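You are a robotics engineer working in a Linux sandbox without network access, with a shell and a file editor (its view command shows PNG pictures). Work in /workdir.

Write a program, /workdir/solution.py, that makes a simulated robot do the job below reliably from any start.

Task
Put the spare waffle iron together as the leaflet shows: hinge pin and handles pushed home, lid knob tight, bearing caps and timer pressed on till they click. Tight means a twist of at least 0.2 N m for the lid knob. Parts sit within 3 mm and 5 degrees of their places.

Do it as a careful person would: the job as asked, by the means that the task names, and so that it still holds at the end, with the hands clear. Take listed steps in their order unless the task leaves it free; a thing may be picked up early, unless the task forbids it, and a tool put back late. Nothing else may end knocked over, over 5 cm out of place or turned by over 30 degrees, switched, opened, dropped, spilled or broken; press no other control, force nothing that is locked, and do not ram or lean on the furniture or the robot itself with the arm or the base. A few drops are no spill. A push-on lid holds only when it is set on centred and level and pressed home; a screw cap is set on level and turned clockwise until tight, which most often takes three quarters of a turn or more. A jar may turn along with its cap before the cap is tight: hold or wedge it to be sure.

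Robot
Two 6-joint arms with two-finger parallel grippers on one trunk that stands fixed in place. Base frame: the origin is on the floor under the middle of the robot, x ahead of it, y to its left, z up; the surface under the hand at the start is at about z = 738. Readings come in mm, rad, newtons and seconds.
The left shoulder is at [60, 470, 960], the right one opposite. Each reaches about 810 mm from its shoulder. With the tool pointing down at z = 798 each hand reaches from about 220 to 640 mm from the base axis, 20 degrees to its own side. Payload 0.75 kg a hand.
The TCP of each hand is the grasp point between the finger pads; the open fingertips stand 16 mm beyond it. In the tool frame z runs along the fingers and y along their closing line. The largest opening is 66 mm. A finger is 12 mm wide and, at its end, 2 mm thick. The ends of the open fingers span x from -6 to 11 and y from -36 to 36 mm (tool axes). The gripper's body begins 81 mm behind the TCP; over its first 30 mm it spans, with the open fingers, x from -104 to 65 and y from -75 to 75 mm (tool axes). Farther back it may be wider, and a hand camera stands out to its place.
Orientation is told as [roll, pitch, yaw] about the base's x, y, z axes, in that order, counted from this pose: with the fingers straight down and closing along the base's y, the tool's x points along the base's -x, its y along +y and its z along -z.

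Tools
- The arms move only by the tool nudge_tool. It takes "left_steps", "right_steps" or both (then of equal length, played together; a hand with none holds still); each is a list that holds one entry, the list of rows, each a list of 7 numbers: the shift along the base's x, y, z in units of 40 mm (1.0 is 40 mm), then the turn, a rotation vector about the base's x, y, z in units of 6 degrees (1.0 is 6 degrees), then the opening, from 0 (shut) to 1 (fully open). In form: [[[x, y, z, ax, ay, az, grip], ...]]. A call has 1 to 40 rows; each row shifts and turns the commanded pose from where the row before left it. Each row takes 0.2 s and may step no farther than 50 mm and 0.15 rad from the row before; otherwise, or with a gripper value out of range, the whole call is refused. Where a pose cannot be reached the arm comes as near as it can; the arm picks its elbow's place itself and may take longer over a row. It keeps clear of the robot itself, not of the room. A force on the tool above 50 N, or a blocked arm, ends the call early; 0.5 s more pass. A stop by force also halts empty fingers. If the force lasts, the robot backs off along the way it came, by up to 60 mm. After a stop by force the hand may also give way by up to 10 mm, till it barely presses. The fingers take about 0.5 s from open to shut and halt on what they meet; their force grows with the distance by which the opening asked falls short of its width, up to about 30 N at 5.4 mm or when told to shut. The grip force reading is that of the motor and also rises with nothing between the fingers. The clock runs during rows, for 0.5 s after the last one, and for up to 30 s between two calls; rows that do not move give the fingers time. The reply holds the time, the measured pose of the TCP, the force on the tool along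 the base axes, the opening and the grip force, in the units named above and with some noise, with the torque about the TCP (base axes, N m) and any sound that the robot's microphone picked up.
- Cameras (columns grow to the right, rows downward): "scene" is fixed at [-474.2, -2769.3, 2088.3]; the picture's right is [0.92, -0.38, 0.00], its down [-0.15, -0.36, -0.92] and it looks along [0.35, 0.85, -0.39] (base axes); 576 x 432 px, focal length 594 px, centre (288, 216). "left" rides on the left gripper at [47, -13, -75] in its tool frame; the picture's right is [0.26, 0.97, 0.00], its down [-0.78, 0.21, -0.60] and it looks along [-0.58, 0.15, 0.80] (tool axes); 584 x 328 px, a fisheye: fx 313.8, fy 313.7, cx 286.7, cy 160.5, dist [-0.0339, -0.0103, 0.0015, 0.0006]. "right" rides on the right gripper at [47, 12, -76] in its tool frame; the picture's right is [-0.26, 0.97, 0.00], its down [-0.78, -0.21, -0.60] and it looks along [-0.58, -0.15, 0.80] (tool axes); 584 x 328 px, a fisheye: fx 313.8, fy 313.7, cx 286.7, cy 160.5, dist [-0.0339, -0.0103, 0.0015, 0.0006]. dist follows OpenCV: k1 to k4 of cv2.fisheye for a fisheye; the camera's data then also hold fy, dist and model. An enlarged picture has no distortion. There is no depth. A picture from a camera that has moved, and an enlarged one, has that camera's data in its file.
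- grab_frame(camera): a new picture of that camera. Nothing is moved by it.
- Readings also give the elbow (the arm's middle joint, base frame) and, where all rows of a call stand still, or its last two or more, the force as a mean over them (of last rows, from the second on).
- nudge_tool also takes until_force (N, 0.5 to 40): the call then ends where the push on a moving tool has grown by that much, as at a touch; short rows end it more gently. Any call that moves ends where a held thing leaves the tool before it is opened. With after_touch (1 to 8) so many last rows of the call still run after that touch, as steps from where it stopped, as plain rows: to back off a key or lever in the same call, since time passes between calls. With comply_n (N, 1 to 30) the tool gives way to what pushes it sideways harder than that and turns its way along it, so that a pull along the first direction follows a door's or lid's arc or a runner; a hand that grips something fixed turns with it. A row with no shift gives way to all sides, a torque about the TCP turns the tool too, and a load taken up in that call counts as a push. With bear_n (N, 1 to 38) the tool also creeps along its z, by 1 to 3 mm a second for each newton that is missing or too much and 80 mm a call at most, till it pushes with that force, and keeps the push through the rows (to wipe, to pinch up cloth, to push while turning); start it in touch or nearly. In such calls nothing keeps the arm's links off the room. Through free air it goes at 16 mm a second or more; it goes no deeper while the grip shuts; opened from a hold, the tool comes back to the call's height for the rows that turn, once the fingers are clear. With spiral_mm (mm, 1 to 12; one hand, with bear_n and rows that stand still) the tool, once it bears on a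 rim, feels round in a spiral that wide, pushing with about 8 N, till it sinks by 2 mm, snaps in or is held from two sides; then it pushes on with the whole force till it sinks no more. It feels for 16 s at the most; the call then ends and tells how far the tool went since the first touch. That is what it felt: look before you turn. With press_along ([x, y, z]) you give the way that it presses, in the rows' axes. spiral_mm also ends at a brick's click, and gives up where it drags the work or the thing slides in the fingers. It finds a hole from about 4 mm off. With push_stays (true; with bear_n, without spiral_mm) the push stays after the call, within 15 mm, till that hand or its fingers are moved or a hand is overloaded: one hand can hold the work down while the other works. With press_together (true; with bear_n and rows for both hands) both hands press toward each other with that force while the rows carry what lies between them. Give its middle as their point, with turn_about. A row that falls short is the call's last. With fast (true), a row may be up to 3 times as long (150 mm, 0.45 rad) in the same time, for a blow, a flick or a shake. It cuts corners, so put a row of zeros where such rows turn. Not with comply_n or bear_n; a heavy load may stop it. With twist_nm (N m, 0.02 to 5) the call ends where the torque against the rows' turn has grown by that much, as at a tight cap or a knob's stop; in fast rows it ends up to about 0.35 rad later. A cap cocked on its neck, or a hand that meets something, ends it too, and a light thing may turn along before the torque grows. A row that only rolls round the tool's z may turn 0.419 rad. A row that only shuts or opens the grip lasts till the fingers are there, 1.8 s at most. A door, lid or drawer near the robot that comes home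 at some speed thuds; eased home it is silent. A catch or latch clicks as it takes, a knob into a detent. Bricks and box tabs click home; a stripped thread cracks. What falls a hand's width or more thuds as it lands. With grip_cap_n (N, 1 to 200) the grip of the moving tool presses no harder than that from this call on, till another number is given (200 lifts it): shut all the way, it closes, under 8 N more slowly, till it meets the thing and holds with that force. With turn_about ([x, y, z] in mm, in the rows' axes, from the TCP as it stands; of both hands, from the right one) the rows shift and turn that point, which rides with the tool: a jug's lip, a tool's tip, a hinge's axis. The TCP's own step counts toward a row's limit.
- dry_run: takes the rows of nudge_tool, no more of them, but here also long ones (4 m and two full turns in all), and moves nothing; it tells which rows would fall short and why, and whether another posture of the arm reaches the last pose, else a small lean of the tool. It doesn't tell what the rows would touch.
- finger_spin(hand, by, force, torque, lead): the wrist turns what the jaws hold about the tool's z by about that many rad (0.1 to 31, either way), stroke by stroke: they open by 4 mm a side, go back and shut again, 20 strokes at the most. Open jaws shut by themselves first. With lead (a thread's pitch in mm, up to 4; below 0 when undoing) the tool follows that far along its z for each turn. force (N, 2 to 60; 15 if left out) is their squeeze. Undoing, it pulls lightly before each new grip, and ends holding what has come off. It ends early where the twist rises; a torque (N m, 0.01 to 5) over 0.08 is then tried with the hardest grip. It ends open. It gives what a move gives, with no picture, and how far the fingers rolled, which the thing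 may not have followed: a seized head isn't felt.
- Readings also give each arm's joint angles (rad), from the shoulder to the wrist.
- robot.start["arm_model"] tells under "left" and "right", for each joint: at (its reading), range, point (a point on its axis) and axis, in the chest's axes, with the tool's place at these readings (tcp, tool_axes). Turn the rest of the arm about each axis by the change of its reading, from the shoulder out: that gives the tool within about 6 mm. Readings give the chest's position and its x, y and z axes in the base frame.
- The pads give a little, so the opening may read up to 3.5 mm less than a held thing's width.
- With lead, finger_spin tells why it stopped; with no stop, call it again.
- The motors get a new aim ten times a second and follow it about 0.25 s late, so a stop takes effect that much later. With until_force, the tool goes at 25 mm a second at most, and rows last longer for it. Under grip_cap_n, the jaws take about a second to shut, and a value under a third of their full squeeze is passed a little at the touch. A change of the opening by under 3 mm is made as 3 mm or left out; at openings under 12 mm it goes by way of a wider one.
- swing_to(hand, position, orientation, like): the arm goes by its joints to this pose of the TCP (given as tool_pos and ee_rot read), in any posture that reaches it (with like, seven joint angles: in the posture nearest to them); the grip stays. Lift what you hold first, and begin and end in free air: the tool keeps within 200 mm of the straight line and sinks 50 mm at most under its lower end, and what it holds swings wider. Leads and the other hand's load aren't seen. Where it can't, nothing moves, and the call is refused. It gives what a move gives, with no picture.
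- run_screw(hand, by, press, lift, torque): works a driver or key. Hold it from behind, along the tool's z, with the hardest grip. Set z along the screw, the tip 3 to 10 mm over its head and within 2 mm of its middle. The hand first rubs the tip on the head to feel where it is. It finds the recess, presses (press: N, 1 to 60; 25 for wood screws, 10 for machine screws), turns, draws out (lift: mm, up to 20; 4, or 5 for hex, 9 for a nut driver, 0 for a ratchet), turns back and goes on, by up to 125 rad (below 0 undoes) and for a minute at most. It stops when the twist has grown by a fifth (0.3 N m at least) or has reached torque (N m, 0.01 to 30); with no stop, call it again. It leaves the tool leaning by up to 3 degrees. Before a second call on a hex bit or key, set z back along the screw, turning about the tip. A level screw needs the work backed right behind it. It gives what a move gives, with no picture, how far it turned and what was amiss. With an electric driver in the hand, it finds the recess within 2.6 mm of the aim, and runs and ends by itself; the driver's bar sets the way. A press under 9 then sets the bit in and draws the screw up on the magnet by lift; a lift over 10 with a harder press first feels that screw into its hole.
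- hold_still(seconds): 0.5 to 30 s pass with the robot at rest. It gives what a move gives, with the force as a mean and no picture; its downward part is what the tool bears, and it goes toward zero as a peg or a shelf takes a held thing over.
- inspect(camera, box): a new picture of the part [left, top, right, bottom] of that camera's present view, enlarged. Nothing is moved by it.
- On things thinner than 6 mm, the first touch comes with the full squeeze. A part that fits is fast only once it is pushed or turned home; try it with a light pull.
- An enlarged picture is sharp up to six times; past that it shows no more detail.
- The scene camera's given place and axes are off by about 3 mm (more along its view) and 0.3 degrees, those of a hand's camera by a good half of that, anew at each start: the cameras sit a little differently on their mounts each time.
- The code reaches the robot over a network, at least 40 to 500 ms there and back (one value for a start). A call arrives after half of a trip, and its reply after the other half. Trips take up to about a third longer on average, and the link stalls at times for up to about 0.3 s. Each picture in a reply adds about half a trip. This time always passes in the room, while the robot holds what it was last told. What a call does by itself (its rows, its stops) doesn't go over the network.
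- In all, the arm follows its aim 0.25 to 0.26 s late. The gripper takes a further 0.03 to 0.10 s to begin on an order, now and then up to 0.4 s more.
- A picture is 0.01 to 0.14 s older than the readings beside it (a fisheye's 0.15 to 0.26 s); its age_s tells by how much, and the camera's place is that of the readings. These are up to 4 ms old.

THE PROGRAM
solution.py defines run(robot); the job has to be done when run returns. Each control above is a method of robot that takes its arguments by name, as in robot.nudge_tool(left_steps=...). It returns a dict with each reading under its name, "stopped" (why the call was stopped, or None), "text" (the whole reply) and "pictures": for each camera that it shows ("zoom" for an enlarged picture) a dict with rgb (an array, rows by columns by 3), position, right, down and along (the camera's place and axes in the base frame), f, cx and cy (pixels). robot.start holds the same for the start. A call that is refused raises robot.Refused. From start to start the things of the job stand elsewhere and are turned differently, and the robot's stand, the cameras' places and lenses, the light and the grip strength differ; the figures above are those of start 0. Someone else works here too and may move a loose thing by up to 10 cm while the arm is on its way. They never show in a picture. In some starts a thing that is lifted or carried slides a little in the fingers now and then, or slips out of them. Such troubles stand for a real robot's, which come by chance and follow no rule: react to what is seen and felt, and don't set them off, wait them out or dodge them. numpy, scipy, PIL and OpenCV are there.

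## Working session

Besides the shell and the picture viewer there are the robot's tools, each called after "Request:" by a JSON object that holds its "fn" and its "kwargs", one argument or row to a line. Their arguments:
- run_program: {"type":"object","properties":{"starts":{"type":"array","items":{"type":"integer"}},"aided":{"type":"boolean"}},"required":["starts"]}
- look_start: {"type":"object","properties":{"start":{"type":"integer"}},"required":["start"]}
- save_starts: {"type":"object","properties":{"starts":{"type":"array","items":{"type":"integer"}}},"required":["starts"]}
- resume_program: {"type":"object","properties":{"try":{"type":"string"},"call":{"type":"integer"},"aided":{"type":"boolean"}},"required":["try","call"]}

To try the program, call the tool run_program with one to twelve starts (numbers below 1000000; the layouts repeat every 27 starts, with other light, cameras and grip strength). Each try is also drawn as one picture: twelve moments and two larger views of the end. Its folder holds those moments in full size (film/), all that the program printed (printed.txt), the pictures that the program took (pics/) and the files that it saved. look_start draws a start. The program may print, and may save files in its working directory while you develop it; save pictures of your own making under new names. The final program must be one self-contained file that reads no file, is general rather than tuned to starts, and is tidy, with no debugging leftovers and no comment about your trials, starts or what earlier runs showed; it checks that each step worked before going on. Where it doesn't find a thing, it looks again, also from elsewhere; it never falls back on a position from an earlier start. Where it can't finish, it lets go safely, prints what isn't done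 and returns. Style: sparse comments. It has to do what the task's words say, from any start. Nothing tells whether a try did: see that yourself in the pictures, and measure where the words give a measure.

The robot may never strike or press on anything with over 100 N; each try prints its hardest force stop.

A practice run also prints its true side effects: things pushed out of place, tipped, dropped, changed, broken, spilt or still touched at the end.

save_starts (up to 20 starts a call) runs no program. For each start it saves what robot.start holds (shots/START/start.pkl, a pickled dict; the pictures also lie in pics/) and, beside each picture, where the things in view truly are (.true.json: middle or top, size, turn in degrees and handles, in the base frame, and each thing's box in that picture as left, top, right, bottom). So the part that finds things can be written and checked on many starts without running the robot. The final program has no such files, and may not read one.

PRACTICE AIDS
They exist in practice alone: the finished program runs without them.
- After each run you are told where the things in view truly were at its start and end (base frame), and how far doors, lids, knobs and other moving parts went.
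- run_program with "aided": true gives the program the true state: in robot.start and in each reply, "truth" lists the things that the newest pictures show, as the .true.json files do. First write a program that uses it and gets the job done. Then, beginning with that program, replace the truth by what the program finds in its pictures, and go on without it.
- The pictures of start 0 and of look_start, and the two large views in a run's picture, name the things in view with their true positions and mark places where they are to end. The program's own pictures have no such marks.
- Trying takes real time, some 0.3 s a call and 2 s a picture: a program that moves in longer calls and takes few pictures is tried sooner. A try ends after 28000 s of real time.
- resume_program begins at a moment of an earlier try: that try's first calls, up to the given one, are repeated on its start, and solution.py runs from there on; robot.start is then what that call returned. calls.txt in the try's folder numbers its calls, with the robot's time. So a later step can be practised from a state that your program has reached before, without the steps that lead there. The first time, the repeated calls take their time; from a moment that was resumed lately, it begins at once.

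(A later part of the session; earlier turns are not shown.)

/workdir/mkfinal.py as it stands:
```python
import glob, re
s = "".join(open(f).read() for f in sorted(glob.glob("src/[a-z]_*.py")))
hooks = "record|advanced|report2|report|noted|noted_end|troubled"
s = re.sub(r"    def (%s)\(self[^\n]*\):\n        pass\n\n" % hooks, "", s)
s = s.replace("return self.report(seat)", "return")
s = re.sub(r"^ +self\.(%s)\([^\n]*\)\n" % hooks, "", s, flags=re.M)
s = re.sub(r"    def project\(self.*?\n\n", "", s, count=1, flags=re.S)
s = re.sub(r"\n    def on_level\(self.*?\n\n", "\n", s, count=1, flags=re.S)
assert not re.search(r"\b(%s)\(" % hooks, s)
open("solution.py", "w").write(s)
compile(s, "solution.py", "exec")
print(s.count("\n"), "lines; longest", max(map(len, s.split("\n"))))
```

```bash
cd /workdir && grep -nE "TROUBLE|!!| l F|block" runs/074_start1006/out.txt | cut -c1-170 | head -40; grep "block" runs/071_start1006/out.txt | tail -6 | cut -c1-170; grep -n "TROUBLE" runs/071_start1006/out.txt | cut -c1-170; rm -f tmp/a.png; cp runs/074_start1006/film.png tmp/a.png
```

```text
2:    v374 r bearing block ok  m0.83 n 75 s 3.0 d(-0.7 0.1 -0.7 | 0.0 0.1 0.3) err [4.44 4.58 0.5 ] 0.1
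16:    v393 r bearing block ok  m0.83 n 32 s 0.9 d(-0.1 -0.1 -0.3 | -0.0 0.0 0.1) err [4.45 4.56 0.5 ] 0.2
19:    v396 l bearing block ok  m0.84 n 99 s 8.7 d(-0.4 0.7 0.0 | 0.3 -0.1 -0.1) err [23.95  2.82 12.21] 0.1
20:      adv c400 l F0.0 left 1.6 off (0.3 -0.6 2.3 | -0.2 -0.1 -0.2) w45.9 f[-10.  10.   3.] dq[ 0.2  0.9  0.2 -0.9 -0.3  1.3]
21:      adv c401 l F0.0 left -0.1 off (-0.1 -0.3 -0.2 | -0.4 -0.2 -0.1) w45.9 f[ 2. -3.  3.] dq[ 0.2  1.1  0.2 -0.5  0.3  0.6]
31:    v419 r bearing block ok  m0.70 n 96 s 0.2 d(0.2 0.1 -0.0 | 0.0 -0.0 -0.1) err [4.4  4.5  0.51] 0.1
35:    v421 r bearing block ok  m0.82 n120 s 0.8 d(0.1 0.1 0.1 | 0.0 -0.0 -0.2) err [4.41 4.49 0.51] -0.0
47:    v438 r bearing block ok  m0.78 n122 s 0.2 d(-0.0 -0.0 0.1 | 0.0 0.0 -0.1) err [4.41 4.5  0.52] -0.1
    v343 l bearing block ok  m0.65 n 60 s 2.7 d(0.2 -0.5 0.2 | 0.0 -0.0 0.3) err [4.4  4.46 0.45] -0.2
      try v344 bearing block r0.85 GOOD m0.76 n236 s 0.3 tint 0.52 sh[1. 1. 1. 1.] f[0.63 0.76 0.81 0.74] at [470. 143.]  true bearing block 24 mm 0 deg
    v344 l bearing block ok  m0.76 n236 s 0.3 d(-0.3 -1.8 -0.2 | -1.8 -0.0 -0.0) err [24.02  2.96 12.24] 0.2
    v346 l bearing block ok  m0.64 n 42 s 1.8 d(0.2 -0.5 0.3 | -0.0 -0.0 0.1) err [4.38 4.41 0.5 ] -0.1
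    v346 l bearing block ok  m0.81 n 94 s 1.4 d(0.1 0.0 0.4 | -0.1 0.0 0.0) err [24.01  3.02 12.27] 0.3
    v374 r bearing block ok  m0.84 n 79 s 2.4 d(-0.5 0.1 -0.6 | 0.0 0.1 0.4) err [4.44 4.56 0.52] 0.2
322:TROUBLE c250 Trouble('something is in the way of the bearing cap') | prepare park shift_to set_down
409:TROUBLE c341 Trouble('the bearing block is not where it was') | prepare park shift_to take take reach_for sight
470:TROUBLE c396 Trouble('the frame is not where it was') | prepare bring_frame bring_frame pull_frame sight
```

View /workdir/tmp/a.png

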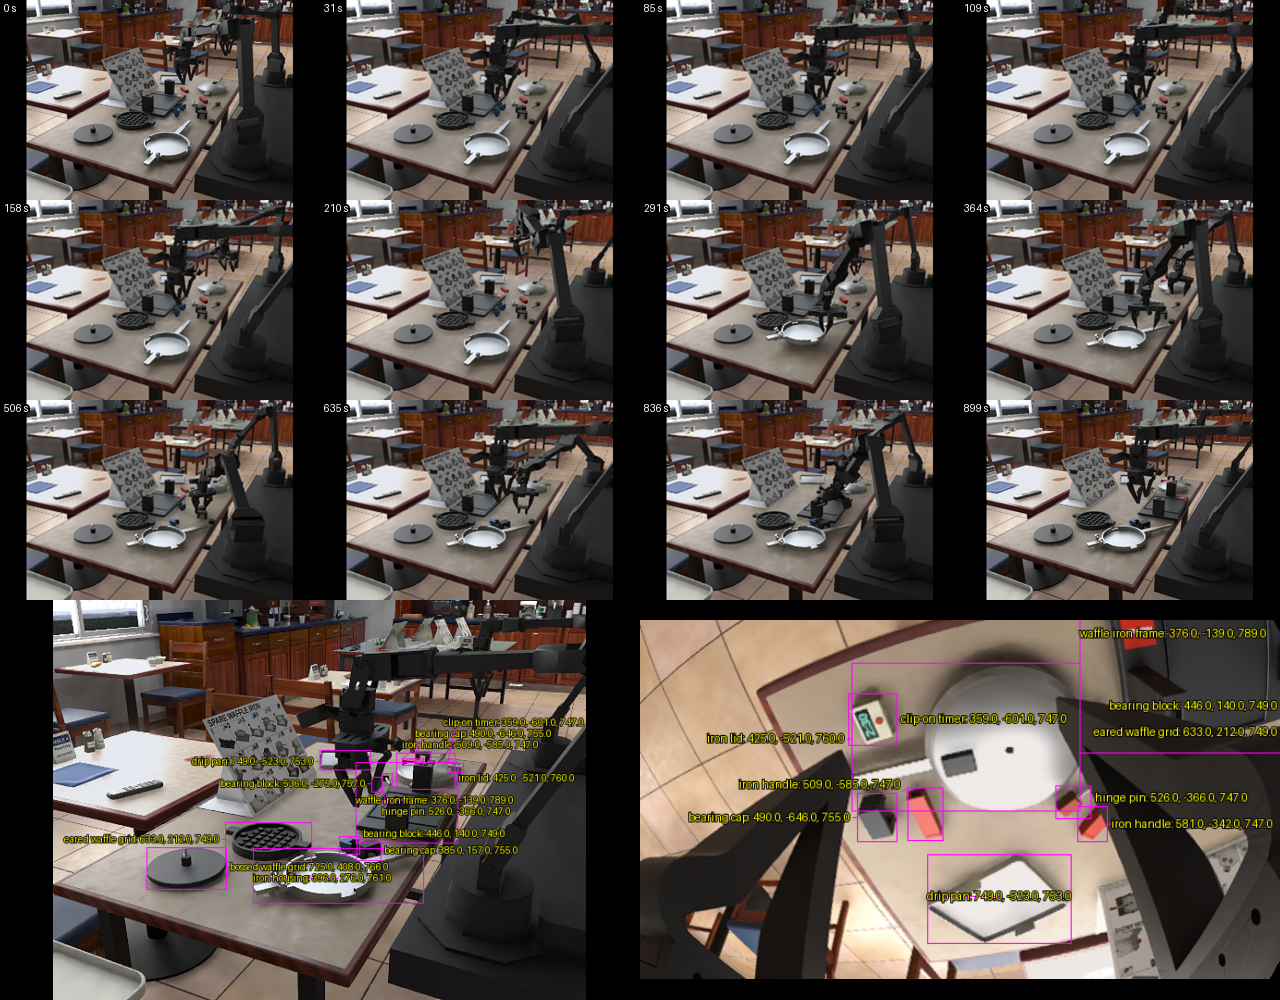

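```bash
cd /workdir && python mkfinal.py && awk '{ if (length($0)>m) m=length($0) } END {print m}' solution.py && python -c "import ast;ast.parse(open('solution.py').read())" && grep -nE "truth|open\(|pickle|imwrite|\.save" solution.py; cp solution.py tmp/final_075.py; rm -rf tmp/src_bak18; cp -r src tmp/src_bak18; df -h . | tail -1; pgrep -af python | head
```

```text
3725 lines; longest 120
120
/dev/vda        252G   28G   54G  34% /
```

Request:
{"fn": "run_program", "kwargs": {
  "starts": [212,213,214,215,216,217,218,219,220,221]
}}

```text
start 212: the program ran to its end; ended at 2473 s after 1259 calls; force stops 0; side effects: none; picture: runs/075_start212/film.png
truly, at the start (base frame, mm): waffle iron frame middle [597.0, -172.0, 789.0], turned -89.0 degrees; drip pan middle [677.0, -580.0, 753.0], turned 143.0 degrees; bearing block middle [443.0, -343.0, 757.0], turned -176.0 degrees; bearing block middle [443.0, -58.0, 757.0], turned -133.0 degrees; iron housing middle [378.0, 196.0, 761.0], turned -91.0 degrees; eared waffle grid middle [614.0, 120.0, 749.0], turned -92.0 degrees; bossed waffle grid middle [669.0, 347.0, 766.0], turned 25.0 degrees; iron lid middle [384.0, -603.0, 760.0], turned -98.0 degrees; hinge pin middle [301.0, -261.0, 747.0], turned -85.0 degrees; iron handle middle [448.0, -262.0, 747.0], turned -88.0 degrees; iron handle middle [363.0, -202.0, 747.0], turned -176.0 degrees; bearing cap middle [312.0, -80.0, 755.0], turned 126.0 degrees; bearing cap middle [385.0, -145.0, 755.0], turned 111.0 degrees; lid knob middle [278.0, -323.0, 747.0], turned 122.0 degrees; clip-on timer middle [270.0, -165.0, 747.0], turned 59.0 degrees
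truly, at the end (base frame, mm): waffle iron frame middle [358.0, -135.0, 789.0], turned -90.0 degrees; drip pan middle [358.0, -135.0, 771.0], turned -91.0 degrees; bearing block middle [360.0, 15.0, 849.0], turned 90.0 degrees; bearing block middle [357.0, -285.0, 849.0], turned 90.0 degrees; iron housing middle [358.0, -176.0, 867.0], turned -91.0 degrees; eared waffle grid middle [359.0, -134.0, 859.0], turned -90.0 degrees; bossed waffle grid middle [359.0, -134.0, 894.0], turned -40.0 degrees; iron lid middle [358.0, -197.0, 895.0], turned -90.0 degrees; hinge pin middle [346.0, -19.0, 882.0], turned -90.0 degrees; iron handle middle [357.0, -355.0, 894.0], turned -90.0 degrees; iron handle middle [357.0, -356.0, 862.0], turned -91.0 degrees; bearing cap middle [359.0, 15.0, 859.0], turned 90.0 degrees; bearing cap middle [357.0, -285.0, 859.0], turned 89.0 degrees; lid knob middle [359.0, -134.0, 918.0], turned 130.0 degrees; clip-on timer middle [358.0, -192.0, 917.0], turned -91.0 degrees
truly, parts that move: high chair tray turns from 0 (shut) to 95 (open) degrees: -0 at the start, -0 to -0 on the way, -0 at the end
The waffle iron is assembled.

start 213: the program ran to its end; ended at 2187 s after 1235 calls; force stops 0; side effects: none; picture: runs/075_start213/film.png
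truly, at the start (base frame, mm): waffle iron frame middle [633.0, -211.0, 801.0], turned -84.0 degrees; drip pan middle [691.0, -685.0, 765.0], turned -79.0 degrees; bearing block middle [437.0, -111.0, 769.0], turned -101.0 degrees; bearing block middle [483.0, -187.0, 769.0], turned -83.0 degrees; iron housing middle [367.0, 201.0, 774.0], turned -83.0 degrees; eared waffle grid middle [614.0, 105.0, 762.0], turned -84.0 degrees; bossed waffle grid middle [598.0, 346.0, 778.0], turned -77.0 degrees; iron lid middle [440.0, -622.0, 772.0], turned -85.0 degrees; hinge pin middle [359.0, -319.0, 759.0], turned -109.0 degrees; iron handle middle [478.0, -350.0, 759.0], turned -101.0 degrees; iron handle middle [589.0, -448.0, 759.0], turned -9.0 degrees; bearing cap middle [454.0, -45.0, 767.0], turned -74.0 degrees; bearing cap middle [315.0, -118.0, 767.0], turned -178.0 degrees; lid knob middle [429.0, -172.0, 760.0], turned 180.0 degrees; clip-on timer middle [705.0, -468.0, 759.0], turned -68.0 degrees
truly, at the end (base frame, mm): waffle iron frame middle [390.0, -140.0, 801.0], turned -85.0 degrees; drip pan middle [390.0, -139.0, 783.0], turned -85.0 degrees; bearing block middle [377.0, 10.0, 861.0], turned -85.0 degrees; iron housing middle [394.0, -180.0, 880.0], turned -85.0 degrees; eared waffle grid middle [390.0, -138.0, 872.0], turned -85.0 degrees; bossed waffle grid middle [390.0, -138.0, 907.0], turned -166.0 degrees; iron lid middle [395.0, -201.0, 908.0], turned -85.0 degrees; hinge pin middle [367.0, -25.0, 895.0], turned -85.0 degrees; bearing cap middle [378.0, 10.0, 871.0], turned 95.0 degrees; bearing cap middle [403.0, -289.0, 871.0], turned -85.0 degrees; lid knob middle [390.0, -138.0, 930.0], turned -142.0 degrees
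truly, parts that move: high chair tray turns from 0 (shut) to 95 (open) degrees: -0 at the start, -0 to -0 on the way, -0 at the end
The waffle iron is assembled.

start 214: the program ran to its end; ended at 2662 s after 1249 calls; force stops 0; side effects: none; picture: runs/075_start214/film.png
truly, at the start (base frame, mm): waffle iron frame middle [619.0, -230.0, 797.0], turned -92.0 degrees; drip pan middle [689.0, -692.0, 761.0], turned 6.0 degrees; bearing block middle [559.0, 180.0, 765.0], turned -174.0 degrees; bearing block middle [453.0, -147.0, 765.0], turned -77.0 degrees; iron housing middle [397.0, 123.0, 770.0], turned -95.0 degrees; eared waffle grid middle [651.0, 49.0, 758.0], turned -93.0 degrees; bossed waffle grid middle [734.0, 281.0, 774.0], turned 121.0 degrees; iron lid middle [374.0, -629.0, 768.0], turned -95.0 degrees; hinge pin middle [329.0, -317.0, 755.0], turned 128.0 degrees; iron handle middle [422.0, -311.0, 755.0], turned 120.0 degrees; iron handle middle [506.0, -720.0, 755.0], turned -92.0 degrees; bearing cap middle [386.0, -159.0, 763.0], turned -112.0 degrees; bearing cap middle [305.0, -216.0, 763.0], turned 163.0 degrees; lid knob middle [365.0, -221.0, 756.0], turned -153.0 degrees; clip-on timer middle [618.0, -463.0, 755.0], turned 82.0 degrees
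truly, at the end (base frame, mm): waffle iron frame middle [382.0, -132.0, 797.0], turned -95.0 degrees; drip pan middle [381.0, -131.0, 779.0], turned -95.0 degrees; bearing block middle [369.0, -282.0, 857.0], turned -95.0 degrees; iron housing middle [379.0, -172.0, 876.0], turned -95.0 degrees; eared waffle grid middle [382.0, -131.0, 867.0], turned -95.0 degrees; bossed waffle grid middle [382.0, -131.0, 903.0], turned 84.0 degrees; iron lid middle [377.0, -194.0, 904.0], turned -95.0 degrees; hinge pin middle [379.0, -15.0, 891.0], turned -95.0 degrees; iron handle middle [363.0, -352.0, 871.0], turned -95.0 degrees; iron handle middle [364.0, -352.0, 902.0], turned -95.0 degrees; bearing cap middle [395.0, 17.0, 867.0], turned 86.0 degrees; bearing cap middle [369.0, -282.0, 867.0], turned -95.0 degrees; lid knob middle [382.0, -131.0, 926.0], turned -154.0 degrees; clip-on timer middle [377.0, -189.0, 926.0], turned -95.0 degrees
truly, parts that move: high chair tray turns from 0 (shut) to 95 (open) degrees: -0 at the start, -0 to -0 on the way, -0 at the end
Trying again: the bearing block is not where it was.
Trying again: the bossed grid is too far out to be lifted.
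Trying again: the bossed grid is too far out to be lifted.
The waffle iron is assembled.

start 215: the program ran to its end; ended at 2365 s after 1254 calls; force stops 0; side effects: none; picture: runs/075_start215/film.png
truly, at the start (base frame, mm): waffle iron frame middle [639.0, -233.0, 795.0], turned -90.0 degrees; drip pan middle [706.0, -733.0, 759.0], turned -134.0 degrees; bearing block middle [479.0, -287.0, 763.0], turned -92.0 degrees; bearing block middle [469.0, -169.0, 763.0], turned -13.0 degrees; iron housing middle [399.0, 172.0, 767.0], turned -90.0 degrees; eared waffle grid middle [644.0, 44.0, 755.0], turned -91.0 degrees; bossed waffle grid middle [716.0, 267.0, 771.0], turned -88.0 degrees; iron lid middle [397.0, -610.0, 766.0], turned -88.0 degrees; hinge pin middle [365.0, -285.0, 753.0], turned -26.0 degrees; iron handle middle [551.0, -477.0, 753.0], turned -69.0 degrees; iron handle middle [691.0, -496.0, 753.0], turned -54.0 degrees; bearing cap middle [408.0, -146.0, 761.0], turned 93.0 degrees; bearing cap middle [384.0, -92.0, 761.0], turned -97.0 degrees; lid knob middle [331.0, -371.0, 753.0], turned -118.0 degrees; clip-on timer middle [429.0, -379.0, 753.0], turned 14.0 degrees
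truly, at the end (base frame, mm): waffle iron frame middle [396.0, -123.0, 795.0], turned -94.0 degrees; drip pan middle [395.0, -124.0, 777.0], turned -94.0 degrees; iron housing middle [394.0, -163.0, 873.0], turned -94.0 degrees; eared waffle grid middle [397.0, -122.0, 865.0], turned -94.0 degrees; bossed waffle grid middle [396.0, -121.0, 900.0], turned -121.0 degrees; iron lid middle [392.0, -184.0, 901.0], turned -94.0 degrees; hinge pin middle [393.0, -5.0, 888.0], turned -94.0 degrees; iron handle middle [380.0, -343.0, 868.0], turned -94.0 degrees; iron handle middle [380.0, -342.0, 900.0], turned -94.0 degrees; bearing cap middle [385.0, -272.0, 865.0], turned 86.0 degrees; bearing cap middle [408.0, 27.0, 865.0], turned -95.0 degrees; lid knob middle [396.0, -121.0, 924.0], turned -99.0 degrees
truly, parts that move: high chair tray turns from 0 (shut) to 95 (open) degrees: -0 at the start, -0 to -0 on the way, -0 at the end
Trying again: the bossed grid is too far out to be lifted.
The waffle iron is assembled.

start 216: the program ran to its end; ended at 2580 s after 1340 calls; force stops 0; side effects: none; picture: runs/075_start216/film.png
truly, at the start (base frame, mm): waffle iron frame middle [591.0, -114.0, 790.0], turned -84.0 degrees; drip pan middle [762.0, -538.0, 754.0], turned -130.0 degrees; bearing block middle [337.0, -168.0, 758.0], turned -98.0 degrees; bearing block middle [457.0, -283.0, 758.0], turned 61.0 degrees; iron housing middle [337.0, 285.0, 762.0], turned 95.0 degrees; eared waffle grid middle [585.0, 185.0, 750.0], turned -87.0 degrees; bossed waffle grid middle [655.0, 441.0, 767.0], turned -12.0 degrees; iron lid middle [451.0, -560.0, 761.0], turned -77.0 degrees; hinge pin middle [332.0, -308.0, 748.0],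 turned -157.0 degrees; iron handle middle [393.0, -88.0, 748.0], turned -22.0 degrees; iron handle middle [699.0, -331.0, 748.0], turned -7.0 degrees; bearing cap middle [373.0, 3.0, 756.0], turned -58.0 degrees; bearing cap middle [272.0, -40.0, 756.0], turned 150.0 degrees; lid knob middle [310.0, -113.0, 748.0], turned -140.0 degrees; clip-on timer middle [423.0, -191.0, 748.0], turned -64.0 degrees
truly, at the end (base frame, mm): waffle iron frame middle [386.0, -130.0, 790.0], turned -84.0 degrees; drip pan middle [387.0, -130.0, 772.0], turned -84.0 degrees; bearing block middle [371.0, 20.0, 850.0], turned -84.0 degrees; iron housing middle [390.0, -170.0, 868.0], turned -84.0 degrees; eared waffle grid middle [385.0, -129.0, 860.0], turned -84.0 degrees; bossed waffle grid middle [386.0, -128.0, 895.0], turned -108.0 degrees; iron lid middle [393.0, -191.0, 896.0], turned -84.0 degrees; hinge pin middle [361.0, -15.0, 883.0], turned -84.0 degrees; iron handle middle [408.0, -349.0, 863.0], turned -84.0 degrees; iron handle middle [408.0, -348.0, 895.0], turned -85.0 degrees; bearing cap middle [401.0, -279.0, 860.0], turned 96.0 degrees; bearing cap middle [371.0, 19.0, 860.0], turned 96.0 degrees; lid knob middle [386.0, -128.0, 919.0], turned -133.0 degrees; clip-on timer middle [392.0, -186.0, 918.0], turned -84.0 degrees
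truly, parts that move: high chair tray turns from 0 (shut) to 95 (open) degrees: -0 at the start, -0 to -0 on the way, -0 at the end
Trying again: the drip pan does not sit in its place.
Trying again: the drip pan does not sit in its place.
Trying again: the hands do not both get at the eared grid.
The waffle iron is assembled.

start 217: the program ran to its end; ended at 2321 s after 1304 calls; force stops 0; side effects: none; picture: runs/075_start217/film.png
truly, at the start (base frame, mm): waffle iron frame middle [635.0, -116.0, 795.0], turned -85.0 degrees; drip pan middle [701.0, -568.0, 759.0], turned 25.0 degrees; bearing block middle [434.0, -18.0, 763.0], turned -117.0 degrees; bearing block middle [462.0, -115.0, 763.0], turned -97.0 degrees; iron housing middle [371.0, 271.0, 767.0], turned -84.0 degrees; eared waffle grid middle [628.0, 184.0, 755.0], turned -86.0 degrees; bossed waffle grid middle [669.0, 393.0, 772.0], turned -89.0 degrees; iron lid middle [447.0, -562.0, 766.0], turned -86.0 degrees; hinge pin middle [456.0, -183.0, 753.0], turned -80.0 degrees; iron handle middle [457.0, -282.0, 753.0], turned -134.0 degrees; iron handle middle [742.0, -358.0, 753.0], turned 100.0 degrees; bearing cap middle [363.0, -200.0, 761.0], turned -23.0 degrees; bearing cap middle [391.0, -82.0, 761.0], turned -168.0 degrees; lid knob middle [329.0, -304.0, 753.0], turned 129.0 degrees; clip-on timer middle [313.0, -25.0, 753.0], turned -69.0 degrees
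truly, at the end (base frame, mm): waffle iron frame middle [406.0, -143.0, 795.0], turned -87.0 degrees; drip pan middle [406.0, -143.0, 777.0], turned 94.0 degrees; bearing block middle [398.0, 7.0, 855.0], turned 93.0 degrees; iron housing middle [409.0, -183.0, 873.0], turned -87.0 degrees; eared waffle grid middle [406.0, -142.0, 865.0], turned -86.0 degrees; bossed waffle grid middle [406.0, -142.0, 900.0], turned -138.0 degrees; iron lid middle [410.0, -204.0, 901.0], turned -87.0 degrees; hinge pin middle [387.0, -27.0, 888.0], turned -86.0 degrees; iron handle middle [420.0, -363.0, 868.0], turned -87.0 degrees; iron handle middle [419.0, -362.0, 900.0], turned -87.0 degrees; bearing cap middle [398.0, 6.0, 865.0], turned -87.0 degrees; lid knob middle [406.0, -142.0, 924.0], turned 84.0 degrees; clip-on timer middle [410.0, -199.0, 923.0], turned -87.0 degrees
truly, parts that move: high chair tray turns from 0 (shut) to 95 (open) degrees: -0 at the start, -0 to -0 on the way, -0 at the end
Trying again: the housing slipped out.
Trying again: the handle is not where it was.
Trying again: the eared grid slipped out.
Trying again: the lid slipped out.
The waffle iron is assembled.

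start 218: the program ran to its end; ended at 2264 s after 1248 calls; force stops 1, the hardest at 50 N; side effects: none; picture: runs/075_start218/film.png
truly, at the start (base frame, mm): waffle iron frame middle [586.0, -157.0, 796.0], turned -91.0 degrees; drip pan middle [635.0, -626.0, 760.0], turned -34.0 degrees; bearing block middle [375.0, -37.0, 764.0], turned -154.0 degrees; bearing block middle [265.0, -93.0, 764.0], turned 77.0 degrees; iron housing middle [377.0, 255.0, 768.0], turned -89.0 degrees; eared waffle grid middle [610.0, 142.0, 756.0], turned -91.0 degrees; bossed waffle grid middle [697.0, 367.0, 773.0], turned -17.0 degrees; iron lid middle [370.0, -579.0, 767.0], turned -95.0 degrees; hinge pin middle [408.0, -232.0, 754.0], turned -179.0 degrees; iron handle middle [656.0, -404.0, 754.0], turned -153.0 degrees; iron handle middle [540.0, -387.0, 754.0], turned 31.0 degrees; bearing cap middle [436.0, -104.0, 762.0], turned -120.0 degrees; bearing cap middle [309.0, -152.0, 762.0], turned 5.0 degrees; lid knob middle [301.0, -216.0, 754.0], turned -180.0 degrees; clip-on timer middle [343.0, -273.0, 754.0], turned -162.0 degrees
truly, at the end (base frame, mm): waffle iron frame middle [373.0, -136.0, 796.0], turned -90.0 degrees; drip pan middle [373.0, -136.0, 778.0], turned 89.0 degrees; bearing block middle [374.0, 14.0, 856.0], turned -91.0 degrees; bearing block middle [372.0, -286.0, 856.0], turned 90.0 degrees; iron housing middle [373.0, -176.0, 874.0], turned -90.0 degrees; eared waffle grid middle [374.0, -134.0, 866.0], turned -90.0 degrees; bossed waffle grid middle [373.0, -134.0, 901.0], turned -73.0 degrees; iron lid middle [372.0, -197.0, 902.0], turned -91.0 degrees; hinge pin middle [361.0, -19.0, 889.0], turned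 -90.0 degrees; iron handle middle [371.0, -356.0, 901.0], turned -91.0 degrees; iron handle middle [372.0, -356.0, 869.0], turned -90.0 degrees; bearing cap middle [372.0, -286.0, 866.0], turned -91.0 degrees; bearing cap middle [374.0, 14.0, 866.0], turned 89.0 degrees; lid knob middle [373.0, -134.0, 925.0], turned 115.0 degrees; clip-on timer middle [372.0, -193.0, 924.0], turned -91.0 degrees
truly, parts that move: high chair tray turns from 0 (shut) to 95 (open) degrees: -0 at the start, -0 to -0 on the way, -0 at the end
Trying again: the housing slipped out.
Trying again: the bossed grid is too far out to be lifted.
The waffle iron is assembled.

start 219: the program ran to its end; ended at 2733 s after 985 calls; force stops 0; side effects: none; picture: runs/075_start219/film.png
truly, at the start (base frame, mm): waffle iron frame middle [618.0, -188.0, 800.0], turned -90.0 degrees; drip pan middle [723.0, -656.0, 764.0], turned -155.0 degrees; bearing block middle [316.0, -112.0, 768.0], turned -37.0 degrees; bearing block middle [393.0, -385.0, 768.0], turned 3.0 degrees; iron housing middle [408.0, 216.0, 773.0], turned -91.0 degrees; eared waffle grid middle [636.0, 101.0, 761.0], turned -90.0 degrees; bossed waffle grid middle [674.0, 314.0, 777.0], turned 77.0 degrees; iron lid middle [388.0, -639.0, 771.0], turned -92.0 degrees; hinge pin middle [348.0, -264.0, 758.0], turned -71.0 degrees; iron handle middle [473.0, -294.0, 758.0], turned -78.0 degrees; iron handle middle [650.0, -466.0, 758.0], turned -37.0 degrees; bearing cap middle [447.0, -36.0, 766.0], turned -110.0 degrees; bearing cap middle [318.0, -356.0, 766.0], turned -24.0 degrees; lid knob middle [384.0, -97.0, 759.0], turned 172.0 degrees; clip-on timer middle [446.0, -193.0, 758.0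], turned -122.0 degrees
truly, at the end (base frame, mm): waffle iron frame middle [618.0, -188.0, 800.0], turned -90.0 degrees; drip pan middle [723.0, -656.0, 764.0], turned -155.0 degrees; bearing block middle [316.0, -112.0, 768.0], turned -37.0 degrees; bearing block middle [399.0, -388.0, 768.0], turned 12.0 degrees; iron housing middle [397.0, 239.0, 773.0], turned -121.0 degrees; eared waffle grid middle [636.0, 101.0, 761.0], turned -90.0 degrees; bossed waffle grid middle [674.0, 314.0, 777.0], turned 77.0 degrees; iron lid middle [388.0, -639.0, 771.0], turned -92.0 degrees; hinge pin middle [516.0, -403.0, 758.0], turned -90.0 degrees; iron handle middle [477.0, -453.0, 758.0], turned 0.0 degrees; iron handle middle [650.0, -466.0, 758.0], turned -37.0 degrees; bearing cap middle [447.0, -36.0, 766.0], turned -110.0 degrees; bearing cap middle [477.0, -702.0, 766.0], turned -90.0 degrees; lid knob middle [384.0, -97.0, 759.0], turned 172.0 degrees; clip-on timer middle [386.0, -353.0, 769.0], turned -59.0 degrees
Trying again: the bearing cap is not where it was.
Trying again: the fingers missed the bearing block.
Trying again: the bearing block is not where it was.
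Stopped: not found: bearing block, timer. Not done: drip pan, bearing block, bearing block, housing, bearing cap, bearing cap, handle, eared grid, bossed grid, lid, hinge pin, lid knob, timer, handle.

start 220: the program ran to its end; ended at 2353 s after 1295 calls; force stops 0; side effects: none; picture: runs/075_start220/film.png
truly, at the start (base frame, mm): waffle iron frame middle [683.0, -225.0, 796.0], turned -90.0 degrees; drip pan middle [757.0, -643.0, 760.0], turned -39.0 degrees; bearing block middle [353.0, -309.0, 764.0], turned -163.0 degrees; bearing block middle [529.0, -113.0, 764.0], turned -139.0 degrees; iron housing middle [426.0, 138.0, 768.0], turned -91.0 degrees; eared waffle grid middle [683.0, 103.0, 756.0], turned -88.0 degrees; bossed waffle grid middle [717.0, 330.0, 773.0], turned 2.0 degrees; iron lid middle [444.0, -664.0, 767.0], turned -90.0 degrees; hinge pin middle [490.0, -237.0, 754.0], turned -53.0 degrees; iron handle middle [487.0, -331.0, 754.0], turned -112.0 degrees; iron handle middle [578.0, -451.0, 754.0], turned -80.0 degrees; bearing cap middle [336.0, -138.0, 762.0], turned 174.0 degrees; bearing cap middle [435.0, -149.0, 762.0], turned 49.0 degrees; lid knob middle [382.0, -382.0, 754.0], turned 176.0 degrees; clip-on timer middle [711.0, -449.0, 754.0], turned 13.0 degrees
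truly, at the end (base frame, mm): waffle iron frame middle [414.0, -131.0, 796.0], turned -92.0 degrees; drip pan middle [413.0, -131.0, 778.0], turned -92.0 degrees; iron housing middle [413.0, -171.0, 874.0], turned -92.0 degrees; eared waffle grid middle [414.0, -129.0, 866.0], turned -92.0 degrees; bossed waffle grid middle [415.0, -129.0, 902.0], turned -49.0 degrees; iron lid middle [412.0, -191.0, 903.0], turned -92.0 degrees; hinge pin middle [406.0, -13.0, 889.0], turned -92.0 degrees; iron handle middle [405.0, -351.0, 870.0], turned -92.0 degrees; iron handle middle [406.0, -350.0, 901.0], turned -92.0 degrees; bearing cap middle [408.0, -280.0, 866.0], turned -93.0 degrees; bearing cap middle [420.0, 19.0, 866.0], turned 87.0 degrees; lid knob middle [414.0, -129.0, 925.0], turned -170.0 degrees; clip-on timer middle [412.0, -187.0, 925.0], turned -92.0 degrees
truly, parts that move: high chair tray turns from 0 (shut) to 95 (open) degrees: -0 at the start, -0 to -0 on the way, -0 at the end
Trying again: the drip pan is too far out to be lifted.
The waffle iron is assembled.

start 221: the program ran to its end; ended at 2095 s after 971 calls; force stops 5, the hardest at 50 N; side effects: none; picture: runs/075_start221/film.png
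truly, at the start (base frame, mm): waffle iron frame middle [685.0, -141.0, 798.0], turned -92.0 degrees; drip pan middle [765.0, -563.0, 762.0], turned -6.0 degrees; bearing block middle [357.0, -62.0, 766.0], turned -157.0 degrees; bearing block middle [444.0, -127.0, 766.0], turned -57.0 degrees; iron housing middle [442.0, 226.0, 770.0], turned -93.0 degrees; eared waffle grid middle [694.0, 146.0, 758.0], turned -90.0 degrees; bossed waffle grid middle [755.0, 370.0, 775.0], turned -108.0 degrees; iron lid middle [437.0, -549.0, 769.0], turned -90.0 degrees; hinge pin middle [369.0, -215.0, 756.0], turned 131.0 degrees; iron handle middle [525.0, -297.0, 756.0], turned -90.0 degrees; iron handle middle [592.0, -437.0, 756.0], turned 3.0 degrees; bearing cap middle [455.0, -61.0, 764.0], turned 82.0 degrees; bearing cap middle [367.0, -131.0, 764.0], turned -114.0 degrees; lid knob middle [442.0, -187.0, 756.0], turned 5.0 degrees; clip-on timer middle [730.0, -376.0, 756.0], turned -122.0 degrees
truly, at the end (base frame, mm): waffle iron frame middle [444.0, -134.0, 798.0], turned -94.0 degrees; drip pan middle [443.0, -134.0, 780.0], turned -94.0 degrees; bearing block middle [433.0, -283.0, 858.0], turned 86.0 degrees; iron housing middle [440.0, -175.0, 876.0], turned -94.0 degrees; eared waffle grid middle [444.0, -133.0, 868.0], turned -94.0 degrees; bossed waffle grid middle [755.0, 370.0, 775.0], turned -108.0 degrees; iron lid middle [437.0, -549.0, 769.0], turned -90.0 degrees; hinge pin middle [511.0, -649.0, 756.0], turned 27.0 degrees; iron handle middle [427.0, -354.0, 872.0], turned -94.0 degrees; iron handle middle [540.0, -599.0, 756.0], turned 118.0 degrees; bearing cap middle [454.0, 16.0, 869.0], turned 86.0 degrees; bearing cap middle [433.0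, -283.0, 869.0], turned -94.0 degrees; lid knob middle [530.0, -380.0, 756.0], turned -26.0 degrees; clip-on timer middle [730.0, -376.0, 756.0], turned -122.0 degrees
Trying again: the drip pan is too far out to be lifted.
Trying again: the right hand was stopped on its way.
Trying again: the drip pan slipped out.
Trying again: the drip pan does not sit in its place.
Trying again: the hands were stopped with the eared grid.
Trying again: the hands do not both get at the eared grid.
Trying again: the hands do not both get at the eared grid.
Trying again: the hands do not both get at the eared grid.
Trying again: the hands do not both get at the eared grid.
Stopped: the hands do not both get at the eared grid. Not done: eared grid, bossed grid, lid, hinge pin, lid knob, timer, handle.
```

```bash
cd /workdir; cat tmp/pl.py | head -20; grep -n -i "force\|stop" runs/075_start221/calls.txt | head; cat src/l_pair.py
```

```text
import sys,glob,json,numpy as np
run,a,b=sys.argv[1],float(sys.argv[2]),float(sys.argv[3])
calls=[l.split() for l in open(f'/workdir/runs/{run}/calls.txt')]
pc=[c for c in calls if c[3] in('grab_frame','inspect')]
fs=[f for f in sorted(glob.glob(f'/workdir/runs/{run}/pics/*.json'),key=lambda f:int(f.split('/')[-1].split('_')[0])) if not f.split('/')[-1].startswith('000')]
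print(len(pc),len(fs))
for c,f in zip(pc,fs):
    if a<=float(c[1])<=b:
        j=json.load(open(f)); print('c'+c[0],c[1],f.split('/')[-1][:-5],np.round(j['position']).astype(int),end=' | ')


# ---------------------------------------------------------------- parts that take both hands

OVER = 56
BOTH_GRIPS = {HOUSING: (grips_at((-116, 0, 40), EY, 55, play=5.5), grips_at((232, 0, 22), EY, 14.6, play=10)),
              EARED: ([g for g in every_grip(EARED) if apply(g.T, PAD)[1] > 35],
                      [g for g in every_grip(EARED) if apply(g.T, PAD)[1] < -100])}


def passing(poses, step):
    """The poses on a way through the given ones."""
    found = []
    for A, B in zip(poses, poses[1:]):
        far, turned = gap(A, B)
        n = int(max(far, 300 * turned) / step) + 1
        found += [blend(A, B, (k + 1) / n) for k in range(n)]
    return found


class Pair(Fitter):
    def plan_both(self, seat, start, rooms=None):
        """The handiest (cost, left grip, right grip) to bring a part from start to its seat, or None."""
        least, rooms = 0.5 if rooms else -2.0, rooms or [Room(self, arm, False, [seat.part]) for arm in self.arms]
        way = [start] + passing([start, level_with(start, seat.pose(OVER))], 36)
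        way += passing([way[-1], seat.pose(OVER)], 80) + [seat.pose(seat.short)]
        options = []
        for arm, room, grips in list(zip(self.arms, rooms, BOTH_GRIPS[seat.kind]))[::-1]:
            options.insert(0, [])
            rated = [(g.cost + self.worst_stance(arm, [T @ g.T for T in way], seat.kind.weight / 2), g)
                     for g in grips if arm.joints(way[-1] @ g.T) is not None]
            for cost, g in sorted(rated, key=lambda r: r[0]):
                if cost < np.inf and len(options[0]) < 5 and arm.joints(start @ g.T @ pose(-55 * EZ)) is not None:
                    first, last = (room.clearance(arm.joints(T @ g.T), g.opening)
                                   for T in (start, seat.pose(seat.short + 3)))
                    if first > least and last > 0.5:
                        cost += max(0, 9 - first) / 12 + max(0, 3 - first) / 4
                        options[0].append((cost, g, apply(g.T, hand_points(g.opening))))
            if not options[0]:
                return None
        pairs = [(a + b, left, right) for a, left, P in options[0] for b, right, Q in options[1]
                 if nearest(cKDTree(P), Q, 50).min() > 48]
        return min(pairs, key=lambda p: p[0], default=None)

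    def better_places(self, seat, places):
        """Those poses on the table from which both hands take a part clearly more easily than from where it lies."""
        if seat.part.parent is not self.table:
            return []
        now = self.plan_both(seat, seat.part.pose())
        rooms = [Room(self, arm, False, [seat.part] + self.loose_small()) for arm in self.arms]
        plans = [(self.plan_both(seat, self.table.pose() @ T, rooms), T) for T in places]
        better = [(plan[0], T) for plan, T in plans if plan and (not now or plan[0] < now[0] - 0.6)]
        return sorted(better, key=lambda p: p[0])

    def stage_housing(self, seat):
        places = self.better_places(seat, [T for _, T in sorted(self.housing_places(), key=lambda p: p[0])[:72:3]])
        if places:
            self.move_large(self.housing, self.left, places)

    def free_way(self, part, goal, room):
        """Stops by which a flat part gets over the table to goal, or None."""
        start, dice, rim = part.pose(), self.belief.dice, part.kind.coarse
        rim = rim[np.linalg.norm(rim[:, :2], axis=1) > 84]
        spare = lambda stops: nearest(room.things, [apply(T, rim) for T in passing([start] + stops, 15)], 22).min(1)
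        best = np.inf, [shifted(blend(start, goal, k / 4), (0, 40, 0)) for k in (1, 2, 3)] + [goal]
        for k in range(450):
            stops, step = list(best[1]), dice.randn(4) * (40, 40, 0, 0.4) * dice.rand()
            stops[k % 3] = stops[k % 3] @ flat(*step)
            best = min(best, (np.sum(1 + np.maximum(0, 22 - spare(stops)) ** 3 / 80), stops), key=lambda b: b[0])
        return best[1] if spare(best[1]).min() > max(3, 8 - 2 * self.tries) else None

    def plan_slide(self, part, goal, room):
        """A grip and the stops by which the left hand draws a part over the table to goal, or None."""
        arm, start = self.left, part.pose()
        stops = self.free_way(part, min(alike(part.kind, goal), key=lambda T: gap(T, start)[1]), room)
        poses = [start] + passing([start] + (stops or []), 25)
        rated = [(g.cost + self.worst_stance(arm, [start @ g.T @ pose(-55 * EZ)] + [T @ g.T for T in poses]), g)
                 for g in every_grip(part.kind) if stops]
        for cost, grip in sorted(rated, key=lambda r: r[0]):
            if cost < np.inf and all(room.clearance(arm.joints(T @ grip.T), grip.opening) > 3 for T in poses):
                return grip, stops
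        return None

    def slide(self, arm, part, grip, stops):
        self.reach_for(arm, part, grip)
        self.grasp(arm, part, grip)
        arm.borne, arm.borne_at, arm.touching = part.kind.weight / 4, PAD, None
        try:
            for T in passing([part.pose()] + stops, 90):
                self.glide(arm, shifted(T, 5 * EZ) @ inv(part.local), 8)
            arm.touching = self.table
            self.advance(arm, lambda: stops[-1] @ inv(part.local), -EZ, 4.0, 2.0)
        finally:
            local = self.laid_like(part, UPRIGHT)
            self.let_go(arm, self.table, local, lying(local, 2.0, 2.0))
        self.sight(arm, part)

    def stage_eared(self, seat):
        """Draws the grid to the frame's front left corner, where the right hand gets at one of its ears."""
        part, corner = seat.part, apply(self.frame.local, (-295, -20, 0))
        places = [T for turn in (30, 42, 52, 62) for _, T in sorted(
            self.spots(part, [flat(0, 0, 0, turn * DEG)], 14, self.loose_small(), from_edge=-20),
            key=lambda spot: np.linalg.norm(spot[1][:3, 3] - corner))[self.tries % 3:78:3]]
        self.face_right(part)
        room = Room(self, self.left, False, [part] + self.loose_small())
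        for _, T in self.better_places(seat, places):
            if plan := self.plan_slide(part, self.table.pose() @ T, room):
                swept = [apply(B, EARED.coarse) for B in passing([part.pose()] + plan[1], 25)]
                self.clear_spot(np.vstack(swept + [apply(T, 1.25 * EARED.coarse)]))
                self.slide(self.left, part, *plan)
                return self.face_right(part)

    def face_right(self, part):
        """Both ears are alike; the one that the right hand takes counts as the front one."""
        if part.pose()[:2, 1] @ (1, 0.5) < 0:
            part.put(part.parent, part.local @ flat(0, 0, 0, np.pi), spread(1.5, 1.5, 0.5, 0.3, 0.3, 1.5))

    def holders(self, part):
        return [arm for arm in self.arms if arm.held is part and arm.has_hold()]

    def carry(self, part, goals, step):
        """Moves a part through some poses with the hands that hold it."""
        arms, now, helper = self.holders(part), part.pose(), self.other(part.parent)
        poses = passing([now] + goals, step)
        paths = {arm: [arm.joints(T @ inv(now) @ arm.pose(), 0.0) for T in poses] for arm in arms}
        for arm, path in paths.items():
            if any(q is None for q in path):
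                arm.hold.cost += 0.5
                raise Trouble(f"the {arm.hand} hand does not reach with the {part.kind.name}")
        pad = lambda arm: apply(inv(part.pose()) @ arm.pose(), PAD)
        pivot, was = pad(part.parent), pad(helper)
        if not self.send({arm: arm.rows(path) + arm.still(2) for arm, path in paths.items()}):
            raise Trouble(f"the hands were stopped with the {part.kind.name}")
        for arm in arms:
            if arm.touching is None:
                arm.learn()
        if helper in arms:
            turn = np.cross(unit(was - pivot), unit(pad(helper) - pivot))
            part.local = part.local @ pose(pivot, rot(turn)) @ pose(-pivot)

    def study_by_both(self, part, much=1.0):
        if len(self.holders(part)) < 2:
            raise Trouble(f"the {part.kind.name} slipped out")
        pivot = pose(apply(inv(part.local), PAD))
        doubt = lambda k: part.loosen(seen_from(pivot, spread(0.8, 0.6, 0.8, 1.0, 0.5, 0.3) * k * k))
        doubt(much)
        for arm in self.arms:
            view = self.picture(arm)
            self.search(view, [part], doubt)
            self.measure_work(view)

    def lower_by_both(self, seat):
        part = seat.part
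        for k in range(4):
            for out in (12, 5, 3):
                self.study_by_both(part)
                self.carry(part, [seat.pose(seat.depth + out)], 4)
            for arm in self.arms:
                arm.touching = seat.base
            for out in [*range(seat.depth, int(seat.short) - 1, -3)] + [-2] * (not seat.short):
                sway = [shifted(seat.pose(out + 2), 0.8 * k * seat.across(a)) for a in range(7) if k and out > 3]
                self.carry(part, sway + [seat.pose(out)], 2)
            self.unsettle()
            self.study_by_both(part)
            self.report(seat)
            if seat.out() < 1.5 * seat.short + 2.5 and seat.turned() < 4:
                return
            self.carry(part, [seat.pose(seat.depth + 12)], 4)
            for arm in self.arms:
                arm.touching = None
        raise Trouble(f"the {part.kind.name} does not go in")

    def share_load(self, part):
        levers = [np.linalg.norm(apply(part.pose(), part.kind.centre) - arm.pose()[:3, 3]) for arm in self.arms]
        for arm, lever in zip(self.arms, levers[::-1]):
            arm.held, arm.slipped, arm.touching = part, False, None
            arm.borne, arm.borne_at = part.kind.weight * lever / sum(levers), PAD

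    def bring_by_both(self, seat, lead):
        """Lifts a part over the posts and lowers it into its seat; lead is the hand with the firmer grip."""
        part, start = seat.part, (seat.part.parent, seat.part.local)
        plan = self.plan_both(seat, part.pose())
        if plan is None:
            raise Trouble(f"the hands do not both get at the {part.kind.name}")
        for arm, arm.hold in zip(self.arms, plan[1:]):
            self.reach_for(arm, part, arm.hold)
        for arm in self.arms:
            arm.grip = 0.0
        self.send({arm: arm.still(5) for arm in self.arms})
        part.put(lead, inv(lead.pose()) @ part.pose(), spread(1, 1, 0.5, 1, 0.5, 0.5))
        self.share_load(part)
        try:
            if len(self.holders(part)) < 2:
                raise Trouble(f"the fingers missed the {part.kind.name}")
            self.carry(part, [shifted(part.pose(), 25 * EZ)], 5)
            self.study_by_both(part, 2)
            self.carry(part, [level_with(start[0].pose() @ start[1], seat.pose(OVER)), seat.pose(OVER)], 11)
            self.lower_by_both(seat)
        except Trouble:
            self.bring_down(seat, start)
            raise

    def bring_down(self, seat, start):
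        """Ends a carry that has gone wrong: back at its start if that can be, else where the part is."""
        part, ends = seat.part, [start, (seat.base, seat.local)]
        holders, over_start = self.holders(part), level_with(start[0].pose() @ start[1], seat.pose(OVER))
        below = [end for end in ends if np.linalg.norm((end[0].pose() @ end[1] - part.pose())[:2, 3]) < 20]
        end = None
        try:
            if len(holders) == 1:
                part.put(holders[0], inv(holders[0].pose()) @ part.pose(), spread(1, 1, 1, 1, 1, 1))
                self.leave(self.other(holders[0]))
                if not below:
                    self.catch_again(part, holders[0])
            if len(self.holders(part)) == 2 and not (below and below[0] is start):
                self.carry(part, [level_with(part.pose(), over_start), over_start], 8)
                below = [start]
            if holders:
                self.carry(part, [below[0][0].pose() @ below[0][1]], 5)
                end = below[0]
        finally:
            if end is None:
                for arm in self.holders(part):
                    low = shifted(self.table.pose(), 30 * EZ)
                    self.advance(arm, lambda: level_with(arm.pose(), low), -EZ, 3.0, step=8.0)
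            self.release_by_both(part, *(end or (self.table, self.laid_like(part, UPRIGHT))))
            if end is None:
                self.lose(part)
                self.dropped.append(part.kind)

    def catch_again(self, part, holder):
        """Takes hold again of the end that has slipped from one hand, and lifts it as it was."""
        arm, level, held, fits = self.other(holder), part.pose(), part.local, []
        holder.touching = part
        views = [self.picture(eye) for eye in self.arms]
        for angle in np.arange(-48, 49, 4) * DEG:
            local = pose(PAD, ry(angle)) @ pose(-PAD) @ held
            cov = seen_from(inv(local) @ pose(PAD), spread(2, 1, 2, 2, 2.5, 2))
            part.put(holder, local, cov)
            if part.centre()[2] < apply(level, part.shape.middle)[2] + 1:
                found = [self.expect(view, part).best(self.belief.dice) for view in views]
                fits.append((sum(max(0, f.worth() - 0.35) * min(f.shown, 120) for f in found), local, cov))
        part.put(holder, *max(fits, key=lambda f: f[0])[1:])
        if not any([self.measure(view, part) for view in views]):
            raise Trouble(f"the {part.kind.name} hangs out of sight")
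        _, arm.hold = self.handiest([arm], part, BOTH_GRIPS[part.kind][self.arms.index(arm)], [level])
        self.reach_for(arm, part, arm.hold)
        self.set_grip(arm, 0)
        self.share_load(part)
        if not arm.has_hold():
            raise Trouble(f"the fingers missed the {part.kind.name}")
        self.carry(part, [level], 5)

    def leave(self, arm):
        arm.held, arm.borne = None, 0.0
        self.relax(arm)
        self.draw_back(arm, arm.hold.opening)

    def release_by_both(self, part, base, local):
        arms = [arm for arm in self.arms if arm.held is part]
        part.put(base, local, spread(2, 2, 2, 2, 1, 1))
        part.fitted = base is not self.table
        for arm in arms:
            arm.borne, arm.held, arm.touching = 0.0, None, part
        self.relax(*arms)
        for arm in arms:
            arm.grip = arm.hold.opening / 66
        self.send({arm: arm.still(4) for arm in arms})
        for arm in arms:
            self.draw_back(arm, arm.hold.opening)
```

```bash
cd /workdir && sed -n 290,413p src/m_job.py; rm -f tmp/a.png; cp runs/075_start219/film.png tmp/a.png
```

```text
    def centre_lid(self, seat, handle):
        """The lid can swing a little on its pin; its handle is brought over the middle of the frame."""
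        arm, lid, stem = self.right, self.lid, vec(165, 0, 22)
        astray = lambda: apply(inv(self.frame.pose()), handle.centre())[1]
        for within in (1.0, 1.2, 1.5, 2.0, 2.5):
            _, grip = self.handiest([arm], lid, grips_at(stem, EY, 14.2, play=9))
            self.make_way(arm, lid.pose() @ grip.T @ pose(-55 * EZ))
            self.unsettle()
            for view in self.pictures(self.arms[::-1], apply(lid.pose(), stem), 300):
                self.measure_work(view)
            self.report(seat)
            if abs(astray()) < within:
                return
            square = lid.local @ flat(-60, 0, 0, -astray() / 281) @ flat(60, 0, 0)
            self.reach_for(arm, lid, grip)
            self.set_grip(arm, 0)
            aside = apply(inv(self.housing.pose() @ square @ grip.T) @ arm.pose(), PAD)[1] * arm.pose()[:3, 1]
            goal = shifted(arm.pose(), -aside)
            self.advance(arm, lambda: goal, -unit(aside), 3.0, near=0.2, step=1.5)
            self.relax(arm)
            lid.put(self.housing, square, spread(0.7, 1.0, 0.3, 0.2, 0.2, 0.5))
            self.draw_back(arm, grip.opening)
        if not self.sits(seat, 2.0, 2.5, 1.5):
            raise Trouble("the lid does not lie square on the housing")

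    def free_hands(self):
        for arm in self.arms:
            part = arm.held
            if part is not None and not arm.has_hold():
                arm.held, arm.borne = None, 0.0
                part.put(self.table, self.laid_like(part, UPRIGHT), np.zeros((6, 6)))
                self.lose(part)
                self.dropped.append(part.kind)
            if arm.held is None and arm.touching is not None:
                self.relax(arm)
                self.draw_back(arm, arm.width + 16)
        for arm in self.arms:
            if arm.held is not None:
                self.put_back(arm)
            arm.grip = 1.0

    def attempt(self, action, most):
        for self.tries in range(most):
            try:
                if self.tries:
                    self.free_hands()
                if self.tries and self.frame.fitted:
                    self.find_work()
                if self.lost:
                    self.survey()
                return action()
            except Exception as trouble:
                self.troubled(trouble)
                if self.tries == most - 1 or isinstance(trouble, Missing):
                    raise
                print(f"Trying again: {trouble}.")

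    def troubled(self, trouble):
        pass

    def do_step(self, step, seat):
        if seat.part is None or not seat.part.fitted:
            hand = min(SIDE, key=lambda hand: outreach(hand, seat.pose()))
            loose = [p for p in self.of_kind(seat.kind) if not p.fitted]
            seat.part = min(loose, key=lambda p: outreach(hand, p.pose()))
        part = seat.part
        if self.tries and part.kind in (PAN, BOSSED, LID) and part.parent is self.table:
            self.clear_spot(self.way_in(part))
        if self.tries in (2, 4) and part.kind in LARGE and part.parent is self.table and min(
                outreach(hand, part.pose()) for hand in SIDE) > 700:
            self.draw_nearer(part)
        if self.tries in (2, 4) and part.kind in SMALL and part.parent is self.table:
            self.find_anew(part)
        try:
            step(seat)
        except Trouble:
            arm, off = part.parent, (part.pose() - seat.pose())[:3, 3]
            at_seat = np.linalg.norm(off[:2]) < (25 if seat.local_way[2] else seat.depth - 10) and off[2] < 90
            if arm in self.arms and not arm.has_hold() and at_seat:
                self.release(arm, seat)
            raise

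    def recheck(self, step, seat):
        """Does a step again if its part has worked loose since."""
        if seat.part.fitted:
            self.look_over(min(self.arms, key=lambda arm: outreach(arm.hand, seat.pose())), seat.part)
            seat.part.loosen(spread(*0.3 + 1.5 * np.abs(seat.local_way), 1, 1, 1))
            self.review(seat)
        if not (seat.part.fitted and seat.holds(1.3, 3, 4)):
            self.do_step(step, seat)

    def recheck_pin(self, seat):
        if not seat.part.fitted:
            self.do_step(self.fit_pin, seat)
        self.level_pin(seat)

    def assemble(self, steps):
        self.frame.fitted = True
        for step, seat in steps:
            self.attempt(lambda: self.do_step(step, seat), 6)
            self.done += 1

    def check_over(self, steps):
        for step, seat in steps:
            if seat.kind is HANDLE or self.pops and seat.kind in (CAP, TIMER):
                self.attempt(lambda: self.recheck(step, seat), 3)
        last = {seat.kind: seat for _, seat in steps}
        self.attempt(lambda: self.centre_lid(last[LID], last[HANDLE].part), 3)
        self.attempt(lambda: self.recheck_pin(last[PIN]), 2)

    def work(self):
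        for arm in self.arms:
            self.rest(arm)
        for arm in self.arms[::-1]:
            self.calibrate_mount(arm)
            self.get_bearings(arm)
            self.rest(arm)
        self.survey()
        self.plan_table()
        self.attempt(self.prepare, 8)
        steps = self.steps()
        self.assemble(steps)
        self.check_over(steps)
```

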